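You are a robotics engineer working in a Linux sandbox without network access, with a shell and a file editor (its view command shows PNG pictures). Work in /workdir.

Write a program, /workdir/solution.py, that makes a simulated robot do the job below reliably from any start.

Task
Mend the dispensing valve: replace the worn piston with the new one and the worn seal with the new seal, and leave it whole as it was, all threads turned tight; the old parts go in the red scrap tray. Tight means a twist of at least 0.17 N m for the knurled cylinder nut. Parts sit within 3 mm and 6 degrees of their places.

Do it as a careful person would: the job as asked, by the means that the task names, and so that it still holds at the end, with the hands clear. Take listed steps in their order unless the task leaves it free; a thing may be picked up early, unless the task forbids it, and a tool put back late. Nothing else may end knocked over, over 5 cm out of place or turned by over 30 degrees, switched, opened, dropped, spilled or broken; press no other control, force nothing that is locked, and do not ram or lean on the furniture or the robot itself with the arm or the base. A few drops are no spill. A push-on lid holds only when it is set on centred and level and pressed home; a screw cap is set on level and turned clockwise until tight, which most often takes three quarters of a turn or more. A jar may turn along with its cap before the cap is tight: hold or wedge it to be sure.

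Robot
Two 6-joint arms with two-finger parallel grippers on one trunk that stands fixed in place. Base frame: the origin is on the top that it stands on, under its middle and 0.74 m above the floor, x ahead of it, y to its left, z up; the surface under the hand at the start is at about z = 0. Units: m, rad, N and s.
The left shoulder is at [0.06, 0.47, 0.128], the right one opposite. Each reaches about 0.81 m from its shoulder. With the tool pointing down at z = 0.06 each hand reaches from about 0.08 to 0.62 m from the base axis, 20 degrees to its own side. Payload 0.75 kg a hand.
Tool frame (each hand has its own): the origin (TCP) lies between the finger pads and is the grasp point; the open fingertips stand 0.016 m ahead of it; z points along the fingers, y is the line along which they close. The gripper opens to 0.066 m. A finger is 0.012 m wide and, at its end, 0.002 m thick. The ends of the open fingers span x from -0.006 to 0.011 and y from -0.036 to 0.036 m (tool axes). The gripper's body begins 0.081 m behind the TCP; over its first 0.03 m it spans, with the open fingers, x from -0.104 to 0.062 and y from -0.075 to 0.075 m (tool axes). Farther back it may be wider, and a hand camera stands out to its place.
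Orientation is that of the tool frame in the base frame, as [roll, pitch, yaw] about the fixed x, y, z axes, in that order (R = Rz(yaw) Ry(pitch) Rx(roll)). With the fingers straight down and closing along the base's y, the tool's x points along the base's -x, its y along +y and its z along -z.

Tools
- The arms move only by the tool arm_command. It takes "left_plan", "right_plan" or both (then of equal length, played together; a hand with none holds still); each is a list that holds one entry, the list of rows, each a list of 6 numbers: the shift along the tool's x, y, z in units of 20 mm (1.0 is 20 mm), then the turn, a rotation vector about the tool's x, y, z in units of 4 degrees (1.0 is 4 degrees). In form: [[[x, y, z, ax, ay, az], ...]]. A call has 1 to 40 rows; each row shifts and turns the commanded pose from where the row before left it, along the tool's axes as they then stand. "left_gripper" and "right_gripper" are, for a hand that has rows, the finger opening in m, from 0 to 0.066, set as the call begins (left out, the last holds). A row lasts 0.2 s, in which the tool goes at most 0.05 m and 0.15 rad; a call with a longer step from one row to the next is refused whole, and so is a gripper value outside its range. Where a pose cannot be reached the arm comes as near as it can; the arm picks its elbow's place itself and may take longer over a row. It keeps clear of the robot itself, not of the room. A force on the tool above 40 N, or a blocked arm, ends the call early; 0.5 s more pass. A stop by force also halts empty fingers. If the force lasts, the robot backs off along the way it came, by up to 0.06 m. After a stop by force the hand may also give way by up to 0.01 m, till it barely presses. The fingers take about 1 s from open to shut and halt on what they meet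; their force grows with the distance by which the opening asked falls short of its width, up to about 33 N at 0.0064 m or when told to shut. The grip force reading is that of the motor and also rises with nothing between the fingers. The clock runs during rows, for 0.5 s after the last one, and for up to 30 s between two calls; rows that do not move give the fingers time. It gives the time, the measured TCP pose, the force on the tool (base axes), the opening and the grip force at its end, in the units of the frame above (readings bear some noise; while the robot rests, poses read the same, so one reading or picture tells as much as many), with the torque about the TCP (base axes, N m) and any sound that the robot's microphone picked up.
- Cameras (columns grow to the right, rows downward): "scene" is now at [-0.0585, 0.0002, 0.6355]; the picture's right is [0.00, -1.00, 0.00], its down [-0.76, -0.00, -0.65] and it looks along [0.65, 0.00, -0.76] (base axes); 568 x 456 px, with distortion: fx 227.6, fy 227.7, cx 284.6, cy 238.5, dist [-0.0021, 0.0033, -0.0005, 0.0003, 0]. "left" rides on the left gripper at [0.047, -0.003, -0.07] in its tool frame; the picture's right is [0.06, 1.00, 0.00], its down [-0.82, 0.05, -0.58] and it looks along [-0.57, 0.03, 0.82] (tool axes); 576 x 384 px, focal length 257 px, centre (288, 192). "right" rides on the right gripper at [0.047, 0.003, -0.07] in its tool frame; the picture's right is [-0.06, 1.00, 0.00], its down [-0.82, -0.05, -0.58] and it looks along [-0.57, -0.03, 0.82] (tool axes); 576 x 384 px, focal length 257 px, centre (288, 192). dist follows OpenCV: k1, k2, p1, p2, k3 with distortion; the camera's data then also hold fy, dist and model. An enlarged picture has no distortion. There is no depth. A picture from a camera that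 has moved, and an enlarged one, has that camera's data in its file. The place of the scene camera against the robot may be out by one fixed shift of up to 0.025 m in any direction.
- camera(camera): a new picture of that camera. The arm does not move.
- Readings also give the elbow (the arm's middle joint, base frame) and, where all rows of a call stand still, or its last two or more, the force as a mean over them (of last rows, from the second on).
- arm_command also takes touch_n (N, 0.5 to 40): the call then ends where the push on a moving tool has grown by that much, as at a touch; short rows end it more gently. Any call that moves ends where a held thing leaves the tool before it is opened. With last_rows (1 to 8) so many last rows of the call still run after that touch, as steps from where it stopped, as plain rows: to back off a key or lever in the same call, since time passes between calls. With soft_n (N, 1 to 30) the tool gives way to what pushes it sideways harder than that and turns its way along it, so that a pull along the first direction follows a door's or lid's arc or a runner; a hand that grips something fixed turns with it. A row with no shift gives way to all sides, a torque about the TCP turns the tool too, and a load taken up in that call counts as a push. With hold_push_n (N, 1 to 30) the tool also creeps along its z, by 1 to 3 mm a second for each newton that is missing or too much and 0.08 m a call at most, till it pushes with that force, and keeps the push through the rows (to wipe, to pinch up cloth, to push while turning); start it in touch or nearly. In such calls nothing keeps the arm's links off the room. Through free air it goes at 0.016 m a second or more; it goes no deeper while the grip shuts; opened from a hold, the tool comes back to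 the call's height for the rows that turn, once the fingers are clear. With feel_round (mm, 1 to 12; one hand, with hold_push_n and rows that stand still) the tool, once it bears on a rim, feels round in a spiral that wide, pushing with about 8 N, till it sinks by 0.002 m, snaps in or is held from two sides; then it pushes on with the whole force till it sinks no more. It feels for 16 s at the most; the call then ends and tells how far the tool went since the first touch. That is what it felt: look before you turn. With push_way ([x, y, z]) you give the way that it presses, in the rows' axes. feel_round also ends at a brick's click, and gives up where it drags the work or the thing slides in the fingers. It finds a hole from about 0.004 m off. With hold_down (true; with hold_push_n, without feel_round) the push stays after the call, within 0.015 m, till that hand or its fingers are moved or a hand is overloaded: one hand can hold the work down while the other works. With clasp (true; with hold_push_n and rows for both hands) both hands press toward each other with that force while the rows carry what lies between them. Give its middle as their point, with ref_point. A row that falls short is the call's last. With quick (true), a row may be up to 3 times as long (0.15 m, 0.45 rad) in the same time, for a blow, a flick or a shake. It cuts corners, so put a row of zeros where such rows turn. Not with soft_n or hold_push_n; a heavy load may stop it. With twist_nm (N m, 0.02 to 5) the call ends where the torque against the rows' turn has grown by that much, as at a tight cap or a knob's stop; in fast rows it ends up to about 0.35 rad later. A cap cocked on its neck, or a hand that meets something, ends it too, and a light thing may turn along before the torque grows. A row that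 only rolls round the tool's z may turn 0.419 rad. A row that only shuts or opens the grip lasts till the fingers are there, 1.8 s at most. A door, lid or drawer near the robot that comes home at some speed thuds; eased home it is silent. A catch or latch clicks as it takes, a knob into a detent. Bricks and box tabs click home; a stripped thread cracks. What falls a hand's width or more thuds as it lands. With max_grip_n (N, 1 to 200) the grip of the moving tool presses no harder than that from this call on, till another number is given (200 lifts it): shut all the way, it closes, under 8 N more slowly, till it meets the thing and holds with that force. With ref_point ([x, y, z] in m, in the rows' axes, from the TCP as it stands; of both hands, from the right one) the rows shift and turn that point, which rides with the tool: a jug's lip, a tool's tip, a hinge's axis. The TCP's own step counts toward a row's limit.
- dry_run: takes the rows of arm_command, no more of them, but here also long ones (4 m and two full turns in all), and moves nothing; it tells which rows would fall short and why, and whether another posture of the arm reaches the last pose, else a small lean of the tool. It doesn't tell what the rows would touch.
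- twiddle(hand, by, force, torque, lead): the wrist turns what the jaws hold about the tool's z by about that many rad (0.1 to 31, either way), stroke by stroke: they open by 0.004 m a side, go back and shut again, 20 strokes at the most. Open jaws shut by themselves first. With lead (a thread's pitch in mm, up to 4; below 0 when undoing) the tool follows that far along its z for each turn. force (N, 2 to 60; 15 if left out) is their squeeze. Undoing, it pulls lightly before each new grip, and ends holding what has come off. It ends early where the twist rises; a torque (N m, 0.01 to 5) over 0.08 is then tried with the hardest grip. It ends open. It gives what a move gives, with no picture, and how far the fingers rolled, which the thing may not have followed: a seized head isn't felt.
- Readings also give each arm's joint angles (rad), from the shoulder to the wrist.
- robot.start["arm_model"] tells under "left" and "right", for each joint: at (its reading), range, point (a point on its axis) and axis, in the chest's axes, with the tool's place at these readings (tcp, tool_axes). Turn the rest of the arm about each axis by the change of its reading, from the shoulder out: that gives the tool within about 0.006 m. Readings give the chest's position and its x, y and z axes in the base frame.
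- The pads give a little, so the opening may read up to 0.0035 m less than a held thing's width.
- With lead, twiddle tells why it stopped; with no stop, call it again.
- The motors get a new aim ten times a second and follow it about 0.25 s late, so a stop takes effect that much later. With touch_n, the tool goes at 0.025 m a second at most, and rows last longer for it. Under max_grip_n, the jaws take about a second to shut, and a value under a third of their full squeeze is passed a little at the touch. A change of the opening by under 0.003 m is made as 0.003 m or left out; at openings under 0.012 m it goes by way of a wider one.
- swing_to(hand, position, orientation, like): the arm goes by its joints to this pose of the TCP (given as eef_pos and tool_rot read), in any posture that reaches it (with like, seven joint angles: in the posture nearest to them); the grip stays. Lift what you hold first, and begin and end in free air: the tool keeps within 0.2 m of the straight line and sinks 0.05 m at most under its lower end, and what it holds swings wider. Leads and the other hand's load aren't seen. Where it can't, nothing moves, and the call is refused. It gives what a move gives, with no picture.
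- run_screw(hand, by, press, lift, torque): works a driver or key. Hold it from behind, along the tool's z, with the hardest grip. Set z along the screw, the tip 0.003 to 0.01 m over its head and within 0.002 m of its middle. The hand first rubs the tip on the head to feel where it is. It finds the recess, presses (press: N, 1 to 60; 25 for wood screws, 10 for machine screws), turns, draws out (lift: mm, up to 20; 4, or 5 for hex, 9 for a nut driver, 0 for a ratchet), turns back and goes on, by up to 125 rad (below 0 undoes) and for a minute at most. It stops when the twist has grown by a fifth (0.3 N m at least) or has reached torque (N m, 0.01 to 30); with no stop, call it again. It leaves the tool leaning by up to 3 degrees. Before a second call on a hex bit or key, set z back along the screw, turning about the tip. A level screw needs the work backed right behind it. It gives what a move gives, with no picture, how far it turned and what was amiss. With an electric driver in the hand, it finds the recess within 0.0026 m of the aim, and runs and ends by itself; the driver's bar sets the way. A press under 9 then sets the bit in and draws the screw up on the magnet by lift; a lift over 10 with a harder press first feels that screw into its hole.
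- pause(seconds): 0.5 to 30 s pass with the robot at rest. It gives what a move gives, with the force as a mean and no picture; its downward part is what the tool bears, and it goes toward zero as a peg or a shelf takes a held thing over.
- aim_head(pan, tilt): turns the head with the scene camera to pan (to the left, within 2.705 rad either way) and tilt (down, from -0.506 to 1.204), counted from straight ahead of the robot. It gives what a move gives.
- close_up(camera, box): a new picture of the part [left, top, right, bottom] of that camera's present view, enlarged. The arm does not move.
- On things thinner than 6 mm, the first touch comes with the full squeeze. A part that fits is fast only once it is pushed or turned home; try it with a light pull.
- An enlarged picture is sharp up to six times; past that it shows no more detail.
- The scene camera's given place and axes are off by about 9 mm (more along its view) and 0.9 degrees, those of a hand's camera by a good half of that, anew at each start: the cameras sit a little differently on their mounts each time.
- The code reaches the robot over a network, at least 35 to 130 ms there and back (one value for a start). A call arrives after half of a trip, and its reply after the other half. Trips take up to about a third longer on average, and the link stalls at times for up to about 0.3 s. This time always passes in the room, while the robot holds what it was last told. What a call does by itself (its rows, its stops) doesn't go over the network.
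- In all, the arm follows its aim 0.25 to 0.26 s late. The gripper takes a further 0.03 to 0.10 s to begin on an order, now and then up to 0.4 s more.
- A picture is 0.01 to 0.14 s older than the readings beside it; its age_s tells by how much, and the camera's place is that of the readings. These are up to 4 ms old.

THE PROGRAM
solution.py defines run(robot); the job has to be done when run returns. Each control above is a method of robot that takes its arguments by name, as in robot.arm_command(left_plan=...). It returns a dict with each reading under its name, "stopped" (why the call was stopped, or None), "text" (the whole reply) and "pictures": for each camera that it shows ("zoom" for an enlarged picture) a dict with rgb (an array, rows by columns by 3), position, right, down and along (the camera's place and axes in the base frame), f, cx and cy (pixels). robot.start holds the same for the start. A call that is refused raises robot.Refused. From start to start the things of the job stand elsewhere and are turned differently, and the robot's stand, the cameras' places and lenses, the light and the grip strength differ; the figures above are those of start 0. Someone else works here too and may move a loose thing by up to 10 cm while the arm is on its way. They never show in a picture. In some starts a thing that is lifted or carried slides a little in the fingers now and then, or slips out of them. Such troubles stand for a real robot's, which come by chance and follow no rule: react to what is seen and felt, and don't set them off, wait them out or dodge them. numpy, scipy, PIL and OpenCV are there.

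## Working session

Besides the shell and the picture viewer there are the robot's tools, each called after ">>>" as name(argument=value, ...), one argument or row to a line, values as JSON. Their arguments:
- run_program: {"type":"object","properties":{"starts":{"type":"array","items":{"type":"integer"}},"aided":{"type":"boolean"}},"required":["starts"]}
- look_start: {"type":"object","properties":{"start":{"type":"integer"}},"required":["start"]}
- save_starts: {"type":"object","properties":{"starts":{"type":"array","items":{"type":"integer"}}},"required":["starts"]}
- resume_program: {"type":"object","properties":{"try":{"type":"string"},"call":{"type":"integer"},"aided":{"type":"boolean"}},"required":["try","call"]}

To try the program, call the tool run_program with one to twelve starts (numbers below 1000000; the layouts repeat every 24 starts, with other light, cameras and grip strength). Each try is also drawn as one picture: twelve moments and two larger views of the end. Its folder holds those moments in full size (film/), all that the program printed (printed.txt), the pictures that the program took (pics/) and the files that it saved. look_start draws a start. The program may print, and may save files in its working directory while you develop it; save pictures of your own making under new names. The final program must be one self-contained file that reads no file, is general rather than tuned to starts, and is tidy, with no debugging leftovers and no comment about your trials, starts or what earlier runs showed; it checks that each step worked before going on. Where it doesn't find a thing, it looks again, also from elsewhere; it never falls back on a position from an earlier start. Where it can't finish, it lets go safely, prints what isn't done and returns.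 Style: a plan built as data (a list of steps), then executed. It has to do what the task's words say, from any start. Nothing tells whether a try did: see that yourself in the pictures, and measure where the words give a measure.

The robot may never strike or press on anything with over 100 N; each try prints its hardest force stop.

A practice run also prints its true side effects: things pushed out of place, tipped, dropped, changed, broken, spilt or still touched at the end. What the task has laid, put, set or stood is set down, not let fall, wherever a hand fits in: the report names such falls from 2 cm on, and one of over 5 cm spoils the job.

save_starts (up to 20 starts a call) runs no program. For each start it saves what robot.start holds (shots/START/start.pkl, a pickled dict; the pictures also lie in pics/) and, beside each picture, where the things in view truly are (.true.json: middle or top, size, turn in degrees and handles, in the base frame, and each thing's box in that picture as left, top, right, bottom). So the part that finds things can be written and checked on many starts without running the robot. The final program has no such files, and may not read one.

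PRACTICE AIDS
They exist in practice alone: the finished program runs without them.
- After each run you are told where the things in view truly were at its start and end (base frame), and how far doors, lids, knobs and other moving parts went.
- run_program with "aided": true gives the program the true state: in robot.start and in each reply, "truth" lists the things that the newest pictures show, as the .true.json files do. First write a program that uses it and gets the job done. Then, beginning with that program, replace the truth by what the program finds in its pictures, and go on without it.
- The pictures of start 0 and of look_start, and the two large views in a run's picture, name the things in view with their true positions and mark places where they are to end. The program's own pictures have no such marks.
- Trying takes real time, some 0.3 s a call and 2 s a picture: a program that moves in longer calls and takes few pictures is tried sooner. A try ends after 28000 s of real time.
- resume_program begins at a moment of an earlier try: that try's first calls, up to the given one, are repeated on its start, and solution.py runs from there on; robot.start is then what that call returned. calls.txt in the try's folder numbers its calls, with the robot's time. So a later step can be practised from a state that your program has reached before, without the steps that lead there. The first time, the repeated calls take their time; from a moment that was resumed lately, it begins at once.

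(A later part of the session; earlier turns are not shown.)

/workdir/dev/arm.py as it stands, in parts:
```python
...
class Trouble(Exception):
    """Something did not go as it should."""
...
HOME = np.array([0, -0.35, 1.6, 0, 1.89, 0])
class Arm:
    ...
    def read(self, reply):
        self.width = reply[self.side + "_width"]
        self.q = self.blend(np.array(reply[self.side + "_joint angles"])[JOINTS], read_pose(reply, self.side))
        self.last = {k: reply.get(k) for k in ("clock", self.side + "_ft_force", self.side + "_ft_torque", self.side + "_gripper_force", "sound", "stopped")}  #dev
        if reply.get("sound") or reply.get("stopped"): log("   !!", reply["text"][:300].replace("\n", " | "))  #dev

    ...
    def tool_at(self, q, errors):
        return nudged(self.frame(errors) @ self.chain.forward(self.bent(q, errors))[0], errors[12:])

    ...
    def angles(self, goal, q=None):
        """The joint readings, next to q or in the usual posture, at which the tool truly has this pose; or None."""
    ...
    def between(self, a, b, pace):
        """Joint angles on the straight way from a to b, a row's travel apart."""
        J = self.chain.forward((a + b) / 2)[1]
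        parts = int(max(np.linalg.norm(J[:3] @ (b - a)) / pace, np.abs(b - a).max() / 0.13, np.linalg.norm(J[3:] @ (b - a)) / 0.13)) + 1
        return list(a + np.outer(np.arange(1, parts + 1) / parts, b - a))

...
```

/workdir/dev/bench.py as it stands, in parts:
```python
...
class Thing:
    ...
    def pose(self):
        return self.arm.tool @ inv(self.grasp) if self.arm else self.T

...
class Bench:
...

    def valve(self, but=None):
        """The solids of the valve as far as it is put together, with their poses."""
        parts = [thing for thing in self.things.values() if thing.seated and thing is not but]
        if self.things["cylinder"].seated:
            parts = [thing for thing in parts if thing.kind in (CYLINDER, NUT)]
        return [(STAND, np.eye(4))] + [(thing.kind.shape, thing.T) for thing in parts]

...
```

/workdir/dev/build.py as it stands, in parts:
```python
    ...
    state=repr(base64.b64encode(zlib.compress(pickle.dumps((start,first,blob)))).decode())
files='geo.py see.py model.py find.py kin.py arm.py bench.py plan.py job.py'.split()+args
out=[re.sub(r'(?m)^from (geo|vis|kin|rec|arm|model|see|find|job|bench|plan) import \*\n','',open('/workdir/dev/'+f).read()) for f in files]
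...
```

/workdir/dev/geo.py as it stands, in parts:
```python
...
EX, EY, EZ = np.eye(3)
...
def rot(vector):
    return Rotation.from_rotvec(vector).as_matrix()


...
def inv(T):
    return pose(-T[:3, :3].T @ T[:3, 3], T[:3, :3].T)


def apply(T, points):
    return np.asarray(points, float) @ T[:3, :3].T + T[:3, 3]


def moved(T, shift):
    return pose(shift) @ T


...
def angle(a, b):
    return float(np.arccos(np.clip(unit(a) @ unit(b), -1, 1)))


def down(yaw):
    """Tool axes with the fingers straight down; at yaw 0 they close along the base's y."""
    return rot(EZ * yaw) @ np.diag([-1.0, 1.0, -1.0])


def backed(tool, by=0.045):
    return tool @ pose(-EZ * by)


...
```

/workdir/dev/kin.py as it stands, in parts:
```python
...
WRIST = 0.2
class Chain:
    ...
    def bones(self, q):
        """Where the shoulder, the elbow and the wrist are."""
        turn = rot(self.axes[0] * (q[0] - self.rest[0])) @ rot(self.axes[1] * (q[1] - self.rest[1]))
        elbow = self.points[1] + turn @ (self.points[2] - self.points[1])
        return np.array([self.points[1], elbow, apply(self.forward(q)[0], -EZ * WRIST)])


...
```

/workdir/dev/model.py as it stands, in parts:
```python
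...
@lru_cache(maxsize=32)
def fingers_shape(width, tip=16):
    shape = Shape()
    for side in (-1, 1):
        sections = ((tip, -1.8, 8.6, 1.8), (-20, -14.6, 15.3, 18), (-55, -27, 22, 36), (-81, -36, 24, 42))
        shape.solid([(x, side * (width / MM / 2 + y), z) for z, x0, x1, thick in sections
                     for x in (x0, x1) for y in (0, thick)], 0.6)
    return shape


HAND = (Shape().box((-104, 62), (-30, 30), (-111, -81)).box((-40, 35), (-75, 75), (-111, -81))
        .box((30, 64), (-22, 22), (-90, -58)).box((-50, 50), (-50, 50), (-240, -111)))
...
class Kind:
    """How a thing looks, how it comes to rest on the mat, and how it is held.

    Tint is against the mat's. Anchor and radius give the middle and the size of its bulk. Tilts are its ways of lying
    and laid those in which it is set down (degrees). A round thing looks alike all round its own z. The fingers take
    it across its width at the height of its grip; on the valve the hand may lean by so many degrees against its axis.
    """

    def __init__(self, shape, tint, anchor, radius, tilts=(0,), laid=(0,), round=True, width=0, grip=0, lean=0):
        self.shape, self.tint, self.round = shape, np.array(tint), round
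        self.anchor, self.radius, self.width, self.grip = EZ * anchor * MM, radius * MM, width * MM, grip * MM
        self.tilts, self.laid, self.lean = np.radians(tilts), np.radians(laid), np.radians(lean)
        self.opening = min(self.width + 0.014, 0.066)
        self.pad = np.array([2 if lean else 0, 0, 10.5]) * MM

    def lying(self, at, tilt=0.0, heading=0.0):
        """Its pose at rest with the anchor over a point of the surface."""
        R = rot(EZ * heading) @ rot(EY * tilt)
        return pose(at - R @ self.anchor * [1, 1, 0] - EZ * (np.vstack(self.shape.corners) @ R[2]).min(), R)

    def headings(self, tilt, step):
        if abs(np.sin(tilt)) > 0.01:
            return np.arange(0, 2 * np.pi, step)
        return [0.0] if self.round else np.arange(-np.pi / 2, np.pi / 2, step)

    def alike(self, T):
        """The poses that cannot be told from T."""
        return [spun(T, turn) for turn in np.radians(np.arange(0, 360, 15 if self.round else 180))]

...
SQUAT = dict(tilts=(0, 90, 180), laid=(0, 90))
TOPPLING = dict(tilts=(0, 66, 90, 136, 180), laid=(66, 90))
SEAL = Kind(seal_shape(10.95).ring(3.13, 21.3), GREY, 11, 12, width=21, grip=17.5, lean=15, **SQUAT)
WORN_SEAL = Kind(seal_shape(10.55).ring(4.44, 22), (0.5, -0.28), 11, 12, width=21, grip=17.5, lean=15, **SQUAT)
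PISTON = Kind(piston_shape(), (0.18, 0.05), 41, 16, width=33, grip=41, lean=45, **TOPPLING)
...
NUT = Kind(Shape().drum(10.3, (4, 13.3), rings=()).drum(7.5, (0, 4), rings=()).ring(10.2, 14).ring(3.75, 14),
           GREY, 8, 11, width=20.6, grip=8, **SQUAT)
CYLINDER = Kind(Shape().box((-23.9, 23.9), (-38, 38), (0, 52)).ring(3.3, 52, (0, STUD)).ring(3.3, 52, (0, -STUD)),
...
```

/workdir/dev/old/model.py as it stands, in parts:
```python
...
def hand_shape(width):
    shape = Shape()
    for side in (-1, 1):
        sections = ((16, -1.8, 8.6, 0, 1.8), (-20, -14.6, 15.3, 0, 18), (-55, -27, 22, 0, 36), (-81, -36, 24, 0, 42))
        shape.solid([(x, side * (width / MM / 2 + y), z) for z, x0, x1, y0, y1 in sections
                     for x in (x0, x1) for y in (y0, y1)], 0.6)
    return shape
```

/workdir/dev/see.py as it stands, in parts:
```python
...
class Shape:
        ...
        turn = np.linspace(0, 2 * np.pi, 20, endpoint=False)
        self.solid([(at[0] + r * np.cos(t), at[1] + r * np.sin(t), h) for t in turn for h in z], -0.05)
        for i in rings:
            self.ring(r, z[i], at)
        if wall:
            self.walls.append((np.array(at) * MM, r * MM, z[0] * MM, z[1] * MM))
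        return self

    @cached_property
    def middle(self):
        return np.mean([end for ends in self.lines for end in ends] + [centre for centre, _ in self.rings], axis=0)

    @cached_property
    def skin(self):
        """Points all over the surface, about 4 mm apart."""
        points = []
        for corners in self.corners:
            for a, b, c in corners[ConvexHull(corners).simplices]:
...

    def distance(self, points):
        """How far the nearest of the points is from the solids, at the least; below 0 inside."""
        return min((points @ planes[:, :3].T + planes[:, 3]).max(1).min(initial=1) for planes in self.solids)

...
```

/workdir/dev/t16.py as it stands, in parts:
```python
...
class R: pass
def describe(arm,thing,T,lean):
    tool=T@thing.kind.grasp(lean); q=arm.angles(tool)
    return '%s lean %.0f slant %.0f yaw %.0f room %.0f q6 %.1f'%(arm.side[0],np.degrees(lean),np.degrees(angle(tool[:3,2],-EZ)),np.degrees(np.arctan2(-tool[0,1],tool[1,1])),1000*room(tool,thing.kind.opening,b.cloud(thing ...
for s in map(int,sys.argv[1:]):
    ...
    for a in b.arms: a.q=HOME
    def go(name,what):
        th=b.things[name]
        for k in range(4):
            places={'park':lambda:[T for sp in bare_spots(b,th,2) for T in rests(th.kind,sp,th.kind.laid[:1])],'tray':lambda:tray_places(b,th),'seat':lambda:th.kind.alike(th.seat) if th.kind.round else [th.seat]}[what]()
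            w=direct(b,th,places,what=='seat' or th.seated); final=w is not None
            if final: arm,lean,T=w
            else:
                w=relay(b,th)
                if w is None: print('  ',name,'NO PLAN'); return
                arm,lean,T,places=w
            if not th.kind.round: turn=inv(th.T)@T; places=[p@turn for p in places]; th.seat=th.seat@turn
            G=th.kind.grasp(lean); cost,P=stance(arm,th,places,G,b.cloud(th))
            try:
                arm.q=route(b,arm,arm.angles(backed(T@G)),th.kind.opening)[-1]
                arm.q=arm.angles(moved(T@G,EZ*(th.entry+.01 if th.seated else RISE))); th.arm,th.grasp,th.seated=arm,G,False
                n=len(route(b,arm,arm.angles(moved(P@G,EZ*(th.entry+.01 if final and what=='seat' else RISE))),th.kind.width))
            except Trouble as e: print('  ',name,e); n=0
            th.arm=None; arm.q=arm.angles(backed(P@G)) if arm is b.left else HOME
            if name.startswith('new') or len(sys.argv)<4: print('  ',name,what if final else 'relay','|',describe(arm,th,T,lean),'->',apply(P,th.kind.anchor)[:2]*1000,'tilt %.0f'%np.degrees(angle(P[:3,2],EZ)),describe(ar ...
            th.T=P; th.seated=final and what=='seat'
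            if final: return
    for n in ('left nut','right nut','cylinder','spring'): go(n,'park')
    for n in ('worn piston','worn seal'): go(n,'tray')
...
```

```bash
cd /workdir/dev; python3 - <<'E'
s=open('model.py').read()
s=s.replace("def fingers_shape(width, tip=16):","def fingers_shape(width):").replace("sections = ((tip, -1.8","sections = ((16, -1.8")
s=s.replace("width=21, grip=17.5, lean=15, **SQUAT","width=21, grip=17.5, **SQUAT")
s=s.replace("round=True, width=0, grip=0, lean=0):","round=True, width=0, grip=0, lean=0, pad=2):")
s=s.replace("np.array([2 if lean else 0, 0, 10.5])","np.array([pad, 0, 10.5])").replace("width=20.6, grip=8, **SQUAT","width=20.6, grip=8, pad=0, **SQUAT")
s=s.replace("it across its width at the height of its grip; on the valve the hand may lean by so many degrees against its axis.","it across its width at the height of its grip, its axis crossing the tool's x at pad. On the valve the hand may lean\n    by so many degrees against that axis.")
s=s.replace('''    @cached_property
    def middle''','''    @cached_property
    def middle''')
open('model.py','w').write(s)
s=open('see.py').read()
s=s.replace('''    def distance(self, points):''','''    def bottom(self, T):
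        """The height of the lowest point at a pose."""
        return apply(T, np.vstack(self.corners))[:, 2].min()

    def distance(self, points):''')
open('see.py','w').write(s)
s=open('model.py').read()
s=s.replace("EZ * (np.vstack(self.shape.corners) @ R[2]).min(), R)","EZ * self.shape.bottom(pose(R=R)), R)")
open('model.py','w').write(s)
E
cat > plan.py <<'E'
from bench import *
# ---------------------------------------------------------------- planning

LEANS = np.radians(np.arange(-165, 181, 15))
HANDOVER = np.array([0.16, 0.0, 0.0])


def first(pair):
    return pair[0]


def rise(thing, T):
    """How far a thing at T goes straight up before it is carried: clear of the studs if it is on the valve."""
    return max(0.145 - T[2, 3], 0.02) if np.linalg.norm(T[:2, 3]) < 0.04 and T[2, 3] > 0.04 else 0.035


def room(tool, width, cloud, floor=-1.0):
    """The room round a hand at a pose; for the fingers, only what stands above the floor counts."""
    local = apply(inv(tool), cloud)
    near = np.all(np.abs(local - [-0.02, 0, -0.11]) < [0.12, 0.11, 0.16], axis=1)
    fingers = fingers_shape(round(width, 3)).distance(local[near & (cloud[:, 2] > floor)])
    return min(fingers, HAND.distance(local[near]) - 0.004, HAND.bottom(tool) - 0.006, 0.03)


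def forearm_room(arm, q, cloud):
    _, elbow, wrist = apply(arm.base, arm.chain.bones(q))
    along = np.clip((cloud - elbow) @ (wrist - elbow) / np.sum((wrist - elbow) ** 2), 0, 1)
    return np.linalg.norm(cloud - elbow - np.outer(along, wrist - elbow), axis=1).min(initial=1) - 0.045


def posture(arm, tools, width, cloud, floor=-1.0):
    """What it costs the arm to take its tool through some poses; endless if it cannot, or has no room."""
    slant, shoulder = angle(tools[0][:3, 2], -EZ), apply(arm.base, arm.chain.points[1])
    stretch = max(np.linalg.norm(apply(tool, -EZ * WRIST) - shoulder) for tool in tools)
    if slant > 1.0 or stretch > 0.59:
        return np.inf
    space = 1
    for tool in tools:
        space = min(space, room(tool, width, cloud, floor))
        if space < 0.004:
            return np.inf
    q = arm.angles(tools[0])
    if q is None or q[4] < 0.35 or abs(q[3]) > 1.3 or abs(q[5]) > 2.9 or np.any(q[1:5] > arm.chain.limits[1, 1:5] - 0.08):
        return np.inf
    if forearm_room(arm, q, cloud) < 0.01:
        return np.inf
    return slant ** 2 + 0.6 * (1 - space / 0.03) ** 3 + 8 * max(stretch - 0.56, 0) + 0.02 * q[5] ** 2 + 0.05 * q[3] ** 2


def stance(arm, thing, poses, grasp, cloud):
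    """Of some poses of a thing, the one at which the arm holds it best by a grasp: (cost, pose)."""
    best, kind = (np.inf, None), thing.kind
    for T in poses:
        tool = T @ grasp
        if abs(tool[2, 1]) > 0.15 or tool[2, 2] > -0.5:
            continue
        tips = fingers_shape(round(kind.opening, 3)).bottom(tool)
        if tips > kind.shape.bottom(T):
            near = cloud[np.abs(cloud - tool[:3, 3]).max(1) < 0.3]
            tools = [tool, backed(tool), moved(tool, EZ * rise(thing, T))]
            best = min(best, (posture(arm, tools, kind.opening, near, tips - 0.0005), T), key=first)
    return best


def bare_spots(bench, thing, count, handover=False):
    """Places on the mat with room round them: to park a thing, or to hand it over to the left arm."""
    away = np.linalg.norm((bench.bare - apply(bench.left.base, bench.left.chain.points[1]))[:, :2], axis=1)
    spots = bench.bare[(away > 0.27) & (away < 0.54)]
    free = cKDTree(bench.cloud(thing)[:, :2]).query(spots[:, :2])[0] - thing.kind.radius
    middle = np.linalg.norm(spots - apply(bench.left.base, HANDOVER), axis=1)
    cost = middle if handover else np.linalg.norm(spots, axis=1) + 2 * np.maximum(0.15 - middle, 0)
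    cost = cost + 4 * np.maximum(0.055 - free, 0) + 100 * (free < 0.02 + 0.02 * handover)
    for other in bench.things.values():
        if other.kind in (PISTON, SEAL) and other is not thing and other.T is not None and not other.seated:
            cost += 2 * np.maximum(0.12 - np.linalg.norm((spots - other.middle)[:, :2], axis=1), 0)
    chosen = []
    for k in np.argsort(cost):
        if cost[k] < 100 and len(chosen) < count and all(np.linalg.norm(spots[k] - spot) > 0.05 for spot in chosen):
            chosen.append(spots[k])
    return chosen


def rests(kind, spots, tilts):
    """The poses in which a thing may be set down on some spots."""
    return [kind.lying(spot, tilt, heading) for spot in spots for tilt in tilts for heading in kind.headings(tilt, np.radians(30))]


def spins(kind, poses):
    return [alike for T in poses for alike in kind.alike(T)]


def parking_places(bench, thing):
    return spins(thing.kind, rests(thing.kind, bare_spots(bench, thing, 2), thing.kind.laid[:1]))


def tray_places(bench, thing):
    """The poses in the tray that keep the thing clear of the walls and of what is in it."""
    tray, cloud, kind = bench.things["tray"].T, bench.cloud(thing), thing.kind
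    cloud = cloud[(cloud[:, 2] > 0.012) & (np.linalg.norm(cloud - tray[:3, 3], axis=1) < 0.1)]
    spots = [apply(tray, [x, 0, 0]) * [1, 1, 0] + EZ * 0.004 for x in (-0.04, -0.02, 0, 0.02, 0.04)]
    return spins(kind, [T for T in rests(kind, spots, kind.laid) if kind.shape.distance(apply(inv(T), cloud)) > 0.009])


def seat_places(bench, thing):
    return thing.kind.alike(thing.seat) if thing.kind.round else [thing.seat]


def picks(arm, thing, T, cloud, most=np.pi):
    """For each lean of the hand by which the arm can take a thing that is at T: (cost, lean, the pose spun to suit)."""
    kind = thing.kind
    found = [(lean, stance(arm, thing, kind.alike(T), kind.grasp(lean), cloud)) for lean in LEANS if abs(lean) < most + 0.01]
    return sorted([(cost, lean, T) for lean, (cost, T) in found if cost < np.inf], key=first)


def direct(bench, thing, places, on_valve):
    """The best way for the left arm to take a thing to one of some places: (arm, grasp), or None."""
    arm, kind, cloud, best = bench.left, thing.kind, bench.cloud(thing), (np.inf, None)
    for cost, lean, T in picks(arm, thing, thing.T, cloud, kind.lean if on_valve else np.pi):
        if cost < best[0]:
            grasp = inv(thing.T) @ T @ kind.grasp(lean)
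            cost += stance(arm, thing, places, kind.grasp(lean) if kind.round else grasp, cloud)[0]
            best = min(best, (cost, (arm, grasp)), key=first)
    return best[1]


def relay(bench, thing):
    """A move by either arm to a place on the mat from which the thing is easier to fit: (arm, grasp, places), or None."""
    kind, cloud, tilt = thing.kind, bench.cloud(thing), angle(thing.T[:3, 2], EZ)
    ways = [(cost + 0.2 * (arm is bench.right), arm, lean, T) for arm in bench.arms for cost, lean, T in picks(arm, thing, thing.T, cloud)]
    best = (np.inf, None)
    for place in rests(kind, bare_spots(bench, thing, 6, True), kind.laid):
        laid, options = angle(place[:3, 2], EZ), [(np.inf, None)]
        for cost, arm, lean, T in ways:
            if cost < best[0]:
                cost += stance(arm, thing, kind.alike(place), kind.grasp(lean), cloud)[0]
                options.append((cost, (arm, inv(thing.T) @ T @ kind.grasp(lean), kind.alike(place))))
        cost, way = min(options, key=first)
        if cost < best[0]:
            cost += min([more + lean ** 2 for more, lean, _ in picks(bench.left, thing, place, cloud, kind.lean)],
                        default=5 + laid if laid < tilt - 0.5 else np.inf)
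            best = min(best, (cost, way), key=first)
    return best[1]


def route(bench, arm, goal):
    """Joint angles that take the arm, with what it holds, to the goal's; the shoulder lifts it over what is between."""
    held = bench.held_by(arm)
    cloud = bench.cloud(held)

    def space(q):
        tool = arm.tool_at(q, arm.errors)
        least = min(room(tool, arm.width, cloud), forearm_room(arm, q, cloud), tool[2, 3] - 0.016)
        if held:
            T, shape = tool @ inv(held.grasp), held.kind.shape
            least = min(least, shape.bottom(T), shape.distance(apply(inv(T), cloud[np.abs(cloud - T[:3, 3]).max(1) < 0.1])))
        return least

    def clear(path, need):
        return all(space(q) > need for q in path)

    def tops(q):
        """The points above one end that can be reached with nearly as much room as there is at that end."""
        need, below = min(space(q) / 2, 0.008), q
        for lift in (0, 0.05, 0.1, 0.16, 0.24, 0.34, 0.5):
            top = q - [0, lift, 0, 0, 0, 0]
            if lift and not clear(arm.between(below, top, 0.015), need):
                return
            below = top
            if space(top) > 0.02:
                yield lift, top

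    ends = list(tops(goal))
    for _, up, a, back, b in sorted([(up + back, up, a, back, b) for up, a in tops(arm.q) for back, b in ends], key=first):
        if clear(arm.between(a, b, 0.02), 0.02):
            rising, sinking = arm.between(arm.q, a, 0.018) + [a], [b] + arm.between(b, goal, 0.018)
            return rising * bool(up) + arm.between(a, b, 0.04) + sinking * bool(back)
    raise Trouble("the %s arm has no free way" % arm.side)


def viewpoint(bench, arm, at, yaw, slant, distance):
    """A pose, as near as may be to a yaw and a slant, from which the hand camera has a point in sight; or None."""
    cloud, best = bench.cloud(), (np.inf, None)
    for turn in np.radians([0, -25, 25, -50, 50]):
        for more in (0, -0.25, -0.5):
            R = down(yaw + turn) @ rot(EY * (slant + more))
            tool = pose(at - R @ [0.015, 0, distance], R)
            if room(tool, 0.066, cloud) > 0.025 and posture(arm, [tool], 0.066, cloud) < np.inf:
                best = min(best, (turn ** 2 + 3 * more ** 2, tool), key=first)
    return best[1]
E
python3 - <<'E'
s=open('/workdir/dev/bench.py').read()
s=s.replace('''    def valve(self, but=None):''','''    def held_by(self, arm):
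        return next((thing for thing in self.things.values() if thing.arm is arm), None)

    def valve(self, but=None):''')
open('/workdir/dev/bench.py','w').write(s)
s=open('/workdir/dev/t16.py').read()
a=s.index("    def go(name,what):"); b=s.index("    for n in ('left nut','right nut','cylinder'")
s=s[:a]+'''    def go(name,what):
        th=b.things[name]
        for k in range(4):
            places={'park':parking_places,'tray':tray_places,'seat':seat_places}[what](b,th)
            w=direct(b,th,places,what=='seat' or th.seated); final=w is not None
            if final: arm,G=w
            else:
                w=relay(b,th)
                if w is None: print('  ',name,'NO PLAN'); return
                arm,G,places=w
            T=th.T; cost,P=stance(arm,th,places,G,b.cloud(th))
            if P is None: print('  ',name,'NO PLACE'); return
            try:
                arm.width=th.kind.opening; arm.q=route(b,arm,arm.angles(backed(T@G)))[-1]; arm.width=th.kind.width
                arm.q=arm.angles(moved(T@G,EZ*rise(th,T))); th.arm,th.grasp,th.seated=arm,G,False
                n=len(route(b,arm,arm.angles(moved(P@G,EZ*rise(th,P)))))
            except Trouble as e: print('  ',name,e); n=0
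            th.arm=None; arm.q=arm.angles(backed(P@G)) if arm is b.left else HOME
            if name.startswith('new') or len(sys.argv)<3: print('  ',name,what if final else 'relay','|',describe(arm,th,T,G),'->',apply(P,th.kind.anchor)[:2]*1000,'tilt %.0f'%np.degrees(angle(P[:3,2],EZ)),describe(arm,th,P,G),'rows',n)
            th.T=P; th.seated=final and what=='seat'
            if final: return
'''+s[b:]
s=s.replace("def describe(arm,thing,T,lean):\n    tool=T@thing.kind.grasp(lean);","def describe(arm,thing,T,G):\n    tool=T@G; lean=angle(G[:3,2],-EZ);").replace("b.cloud(thing)),q[5])","b.cloud(thing),fingers_shape(.05).bottom(tool)-.0005),q[5])")
open('/workdir/dev/t16.py','w').write(s)
E
export OMP_NUM_THREADS=1 OPENBLAS_NUM_THREADS=1; (python3 t16.py 0 1 2 3 4 5 6 7 8 9 10 11 > /tmp/p1.txt 2>&1 &  python3 t16.py 12 13 14 15 16 17 18 19 20 21 22 23 > /tmp/p2.txt 2>&1; wait); cat /tmp/p1.txt /tmp/p2.txt | sed 's/ clutter.*//; s/new //; s/room /r/g; s/lean /l/g; s/slant /s/g; s/yaw /y/g' 
```

```text
start 0
   seal seat | l l0 s0 y-67 r17 q6 -0.3 -> [0. 0.] tilt 0 l l0 s0 y-90 r14 q6 -0.5 rows 8
   piston relay | r l120 s16 y-172 r28 q6 -1.7 -> [-100.  -20.] tilt 90 r l120 s30 y60 r26 q6 0.6 rows 18
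   piston relay | l l75 s15 y-120 r5 q6 -1.1 -> [-140.  -60.] tilt 66 l l75 s9 y-90 r30 q6 -0.2 rows 11
   piston seat | l l45 s21 y-90 r30 q6 -0.3 -> [0. 0.] tilt 0 l l45 s45 y75 r12 q6 1.4 rows 29
   t 33
start 1
   seal relay | l l15 s15 y150 r5 q6 -2.8 -> [-100.  -60.] tilt 0 l l15 s15 y-135 r22 q6 -0.9 rows 30
   seal seat | l l0 s0 y-75 r23 q6 -0.0 -> [0. 0.] tilt 0 l l0 s0 y-90 r14 q6 -0.5 rows 12
   piston seat | l l15 s15 y-90 r30 q6 -0.3 -> [0. 0.] tilt 0 l l15 s15 y-75 r12 q6 -0.3 rows 11
   t 27
start 2
   seal seat | l l0 s0 y-91 r30 q6 -0.2 -> [0. 0.] tilt 0 l l0 s0 y-90 r14 q6 -0.5 rows 13
   piston the left arm has no free way
   piston relay | l l135 s1 y-166 r5 q6 -1.2 -> [-140. -200.] tilt 90 l l135 s45 y-150 r16 q6 -1.9 rows 0
   piston relay | l l105 s15 y30 r9 q6 1.8 -> [ -20. -140.] tilt 66 l l105 s39 y150 r12 q6 -1.5 rows 59
   piston seat | l l45 s21 y-30 r19 q6 0.6 -> [0. 0.] tilt 0 l l45 s45 y-105 r12 q6 -1.9 rows 20
   t 24
start 3
   seal relay | r l0 s0 y-60 r17 q6 1.8 -> [-140.  -60.] tilt 0 r l0 s0 y75 r29 q6 0.0 rows 22
   seal seat | l l0 s0 y-90 r30 q6 -0.2 -> [0. 0.] tilt 0 l l0 s0 y-90 r14 q6 -0.5 rows 10
   piston seat | l l0 s0 y-0 r23 q6 0.8 -> [0. 0.] tilt 0 l l0 s0 y-90 r20 q6 -0.5 rows 17
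   t 19
start 4
   seal relay | r l0 s0 y30 r30 q6 0.6 -> [-140.   20.] tilt 0 r l0 s0 y105 r26 q6 -0.4 rows 20
   seal seat | l l0 s0 y-75 r30 q6 0.0 -> [0. 0.] tilt 0 l l0 s0 y-90 r14 q6 -0.5 rows 8
   piston seat | l l0 s0 y-105 r11 q6 -0.6 -> [0. 0.] tilt 0 l l0 s0 y-90 r20 q6 -0.5 rows 12
   t 24
start 5
   seal seat | l l0 s0 y-90 r23 q6 -0.3 -> [0. 0.] tilt 0 l l0 s0 y-90 r14 q6 -0.5 rows 9
   piston relay | r l30 s30 y30 r16 q6 0.4 -> [-100. -100.] tilt 66 r l30 s36 y120 r21 q6 -0.6 rows 31
   piston seat | l l30 s36 y-60 r21 q6 0.8 -> [0. 0.] tilt 0 l l30 s30 y75 r12 q6 1.9 rows 30
   t 20
start 6
   seal relay | l l30 s30 y105 r5 q6 2.3 -> [-220.  120.] tilt 0 l l30 s30 y-180 r30 q6 -0.9 rows 57
   seal seat | l l0 s0 y-30 r30 q6 1.0 -> [0. 0.] tilt 0 l l0 s0 y-90 r14 q6 -0.5 rows 15
   piston relay | l l75 s15 y-60 r21 q6 0.4 -> [-140.  -40.] tilt 66 l l75 s9 y-60 r21 q6 0.3 rows 4
   piston seat | l l45 s21 y-60 r15 q6 0.5 -> [0. 0.] tilt 0 l l45 s45 y75 r12 q6 1.4 rows 30
   t 37
start 7
   seal relay | r l0 s0 y60 r30 q6 -0.1 -> [-120. -100.] tilt 0 r l0 s0 y75 r30 q6 -0.0 rows 4
   seal seat | l l0 s0 y-75 r26 q6 0.0 -> [0. 0.] tilt 0 l l0 s0 y-90 r14 q6 -0.5 rows 10
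   piston seat | l l0 s0 y-90 r29 q6 -0.3 -> [0. 0.] tilt 0 l l0 s0 y-90 r20 q6 -0.5 rows 8
   t 19
start 8
   seal seat | l l0 s0 y-60 r10 q6 0.1 -> [0. 0.] tilt 0 l l0 s0 y-90 r14 q6 -0.5 rows 13
   piston seat | l l0 s0 y-75 r19 q6 -0.0 -> [0. 0.] tilt 0 l l0 s0 y-90 r20 q6 -0.5 rows 11
   t 15
start 9
   seal seat | l l0 s0 y72 r8 q6 2.3 -> [0. 0.] tilt 0 l l0 s0 y-90 r14 q6 -0.5 rows 33
   piston NO PLAN
   t 15
start 10
   seal seat | l l0 s0 y-90 r20 q6 -0.7 -> [0. 0.] tilt 0 l l0 s0 y-90 r14 q6 -0.5 rows 9
   piston seat | l l15 s15 y-60 r19 q6 0.1 -> [0. 0.] tilt 0 l l15 s15 y-75 r12 q6 -0.3 rows 13
   t 14
start 11
   seal relay | l l15 s15 y-76 r13 q6 -0.4 -> [-280.  140.] tilt 0 l l15 s15 y-105 r30 q6 0.1 rows 32
   seal seat | l l0 s0 y-120 r30 q6 -0.2 -> [0. 0.] tilt 0 l l0 s0 y-90 r14 q6 -0.4 rows 19
   piston NO PLAN
   t 20
start 12
   seal seat | l l0 s0 y-15 r21 q6 0.6 -> [0. 0.] tilt 0 l l0 s0 y-90 r14 q6 -0.5 rows 19
   piston seat | l l0 s0 y-90 r18 q6 -0.3 -> [0. 0.] tilt 0 l l0 s0 y-90 r20 q6 -0.5 rows 12
   t 19
start 13
   seal relay | l l15 s15 y-76 r30 q6 -0.0 -> [ -40. -180.] tilt 0 l l15 s15 y-60 r22 q6 0.2 rows 4
   seal seat | l l0 s0 y-60 r30 q6 0.1 -> [0. 0.] tilt 0 l l0 s0 y-90 r14 q6 -0.6 rows 11
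   piston relay | l l135 s1 y-166 r7 q6 -1.5 -> [   0. -140.] tilt 90 l l135 s45 y30 r16 q6 2.1 rows 42
   piston relay | l l75 s15 y30 r15 q6 1.4 -> [-100. -100.] tilt 66 l l75 s9 y-60 r26 q6 0.2 rows 20
   piston seat | l l45 s21 y-60 r30 q6 0.2 -> [0. 0.] tilt 0 l l45 s45 y-75 r12 q6 -1.6 rows 14
   t 44
start 14
   seal seat | l l0 s0 y15 r7 q6 1.2 -> [0. 0.] tilt 0 l l0 s0 y-90 r14 q6 -0.5 rows 24
   piston seat | l l0 s0 y-105 r20 q6 -0.6 -> [0. 0.] tilt 0 l l0 s0 y-90 r20 q6 -0.5 rows 10
   t 20
start 15
   seal seat | l l0 s0 y-75 r30 q6 0.0 -> [0. 0.] tilt 0 l l0 s0 y-90 r14 q6 -0.5 rows 10
   piston seat | l l0 s0 y-75 r19 q6 -0.5 -> [0. 0.] tilt 0 l l0 s0 y-90 r20 q6 -0.5 rows 16
   t 19
start 16
   seal seat | l l0 s0 y-75 r30 q6 -0.1 -> [0. 0.] tilt 0 l l0 s0 y-90 r14 q6 -0.5 rows 12
   piston seat | l l0 s0 y-60 r12 q6 -0.1 -> [0. 0.] tilt 0 l l0 s0 y-90 r20 q6 -0.5 rows 15
   t 16
start 17
   seal seat | l l0 s0 y-75 r26 q6 -0.1 -> [0. 0.] tilt 0 l l0 s0 y-90 r14 q6 -0.6 rows 9
   piston seat | l l0 s0 y60 r21 q6 1.8 -> [0. 0.] tilt 0 l l0 s0 y-90 r20 q6 -0.6 rows 25
   t 16
start 18
   seal seat | l l0 s0 y-75 r17 q6 -0.5 -> [0. 0.] tilt 0 l l0 s0 y-90 r14 q6 -0.5 rows 15
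   piston relay | r l30 s30 y30 r18 q6 0.4 -> [-100. -100.] tilt 66 r l30 s36 y120 r21 q6 -0.6 rows 31
   piston seat | l l30 s36 y-60 r21 q6 0.8 -> [0. 0.] tilt 0 l l30 s30 y75 r12 q6 1.9 rows 30
   t 22
start 19
   seal seat | l l0 s0 y-0 r23 q6 1.2 -> [0. 0.] tilt 0 l l0 s0 y-90 r14 q6 -0.5 rows 17
   piston seat | l l30 s30 y-75 r25 q6 -0.2 -> [0. 0.] tilt 0 l l30 s30 y-75 r12 q6 -0.5 rows 10
   t 18
start 20
   seal seat | l l0 s0 y-61 r25 q6 0.3 -> [0. 0.] tilt 0 l l0 s0 y-90 r14 q6 -0.5 rows 10
   piston relay | l l105 s31 y-166 r23 q6 -1.1 -> [-100.  100.] tilt 66 l l105 s39 y-120 r15 q6 -2.1 rows 19
   piston seat | l l45 s21 y-120 r24 q6 -0.7 -> [0. 0.] tilt 0 l l45 s45 y-90 r12 q6 -1.5 rows 14
   t 20
start 21
   seal seat | l l0 s0 y-90 r20 q6 -0.8 -> [0. 0.] tilt 0 l l0 s0 y-90 r14 q6 -0.5 rows 11
   piston seat | l l30 s30 y-60 r20 q6 0.2 -> [0. 0.] tilt 0 l l30 s30 y-75 r12 q6 -0.5 rows 11
   t 14
start 22
   seal relay | r l15 s15 y60 r19 q6 -0.1 -> [-100. -140.] tilt 0 r l15 s15 y75 r30 q6 -0.1 rows 8
   seal seat | l l0 s0 y-75 r30 q6 -0.0 -> [0. 0.] tilt 0 l l0 s0 y-90 r14 q6 -0.6 rows 10
   piston seat | l l15 s15 y165 r20 q6 -2.2 -> [0. 0.] tilt 0 l l15 s15 y-90 r20 q6 -0.5 rows 22
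   t 19
start 23
   seal seat | l l0 s0 y-91 r17 q6 -0.2 -> [0. 0.] tilt 0 l l0 s0 y-90 r14 q6 -0.5 rows 12
   piston the left arm has no free way
   piston relay | l l120 s16 y14 r16 q6 1.8 -> [-300.  120.] tilt 90 l l120 s30 y30 r18 q6 1.4 rows 0
   piston seat | l l45 s45 y30 r16 q6 2.8 -> [0. 0.] tilt 0 l l45 s45 y75 r12 q6 1.3 rows 21
   t 21
```

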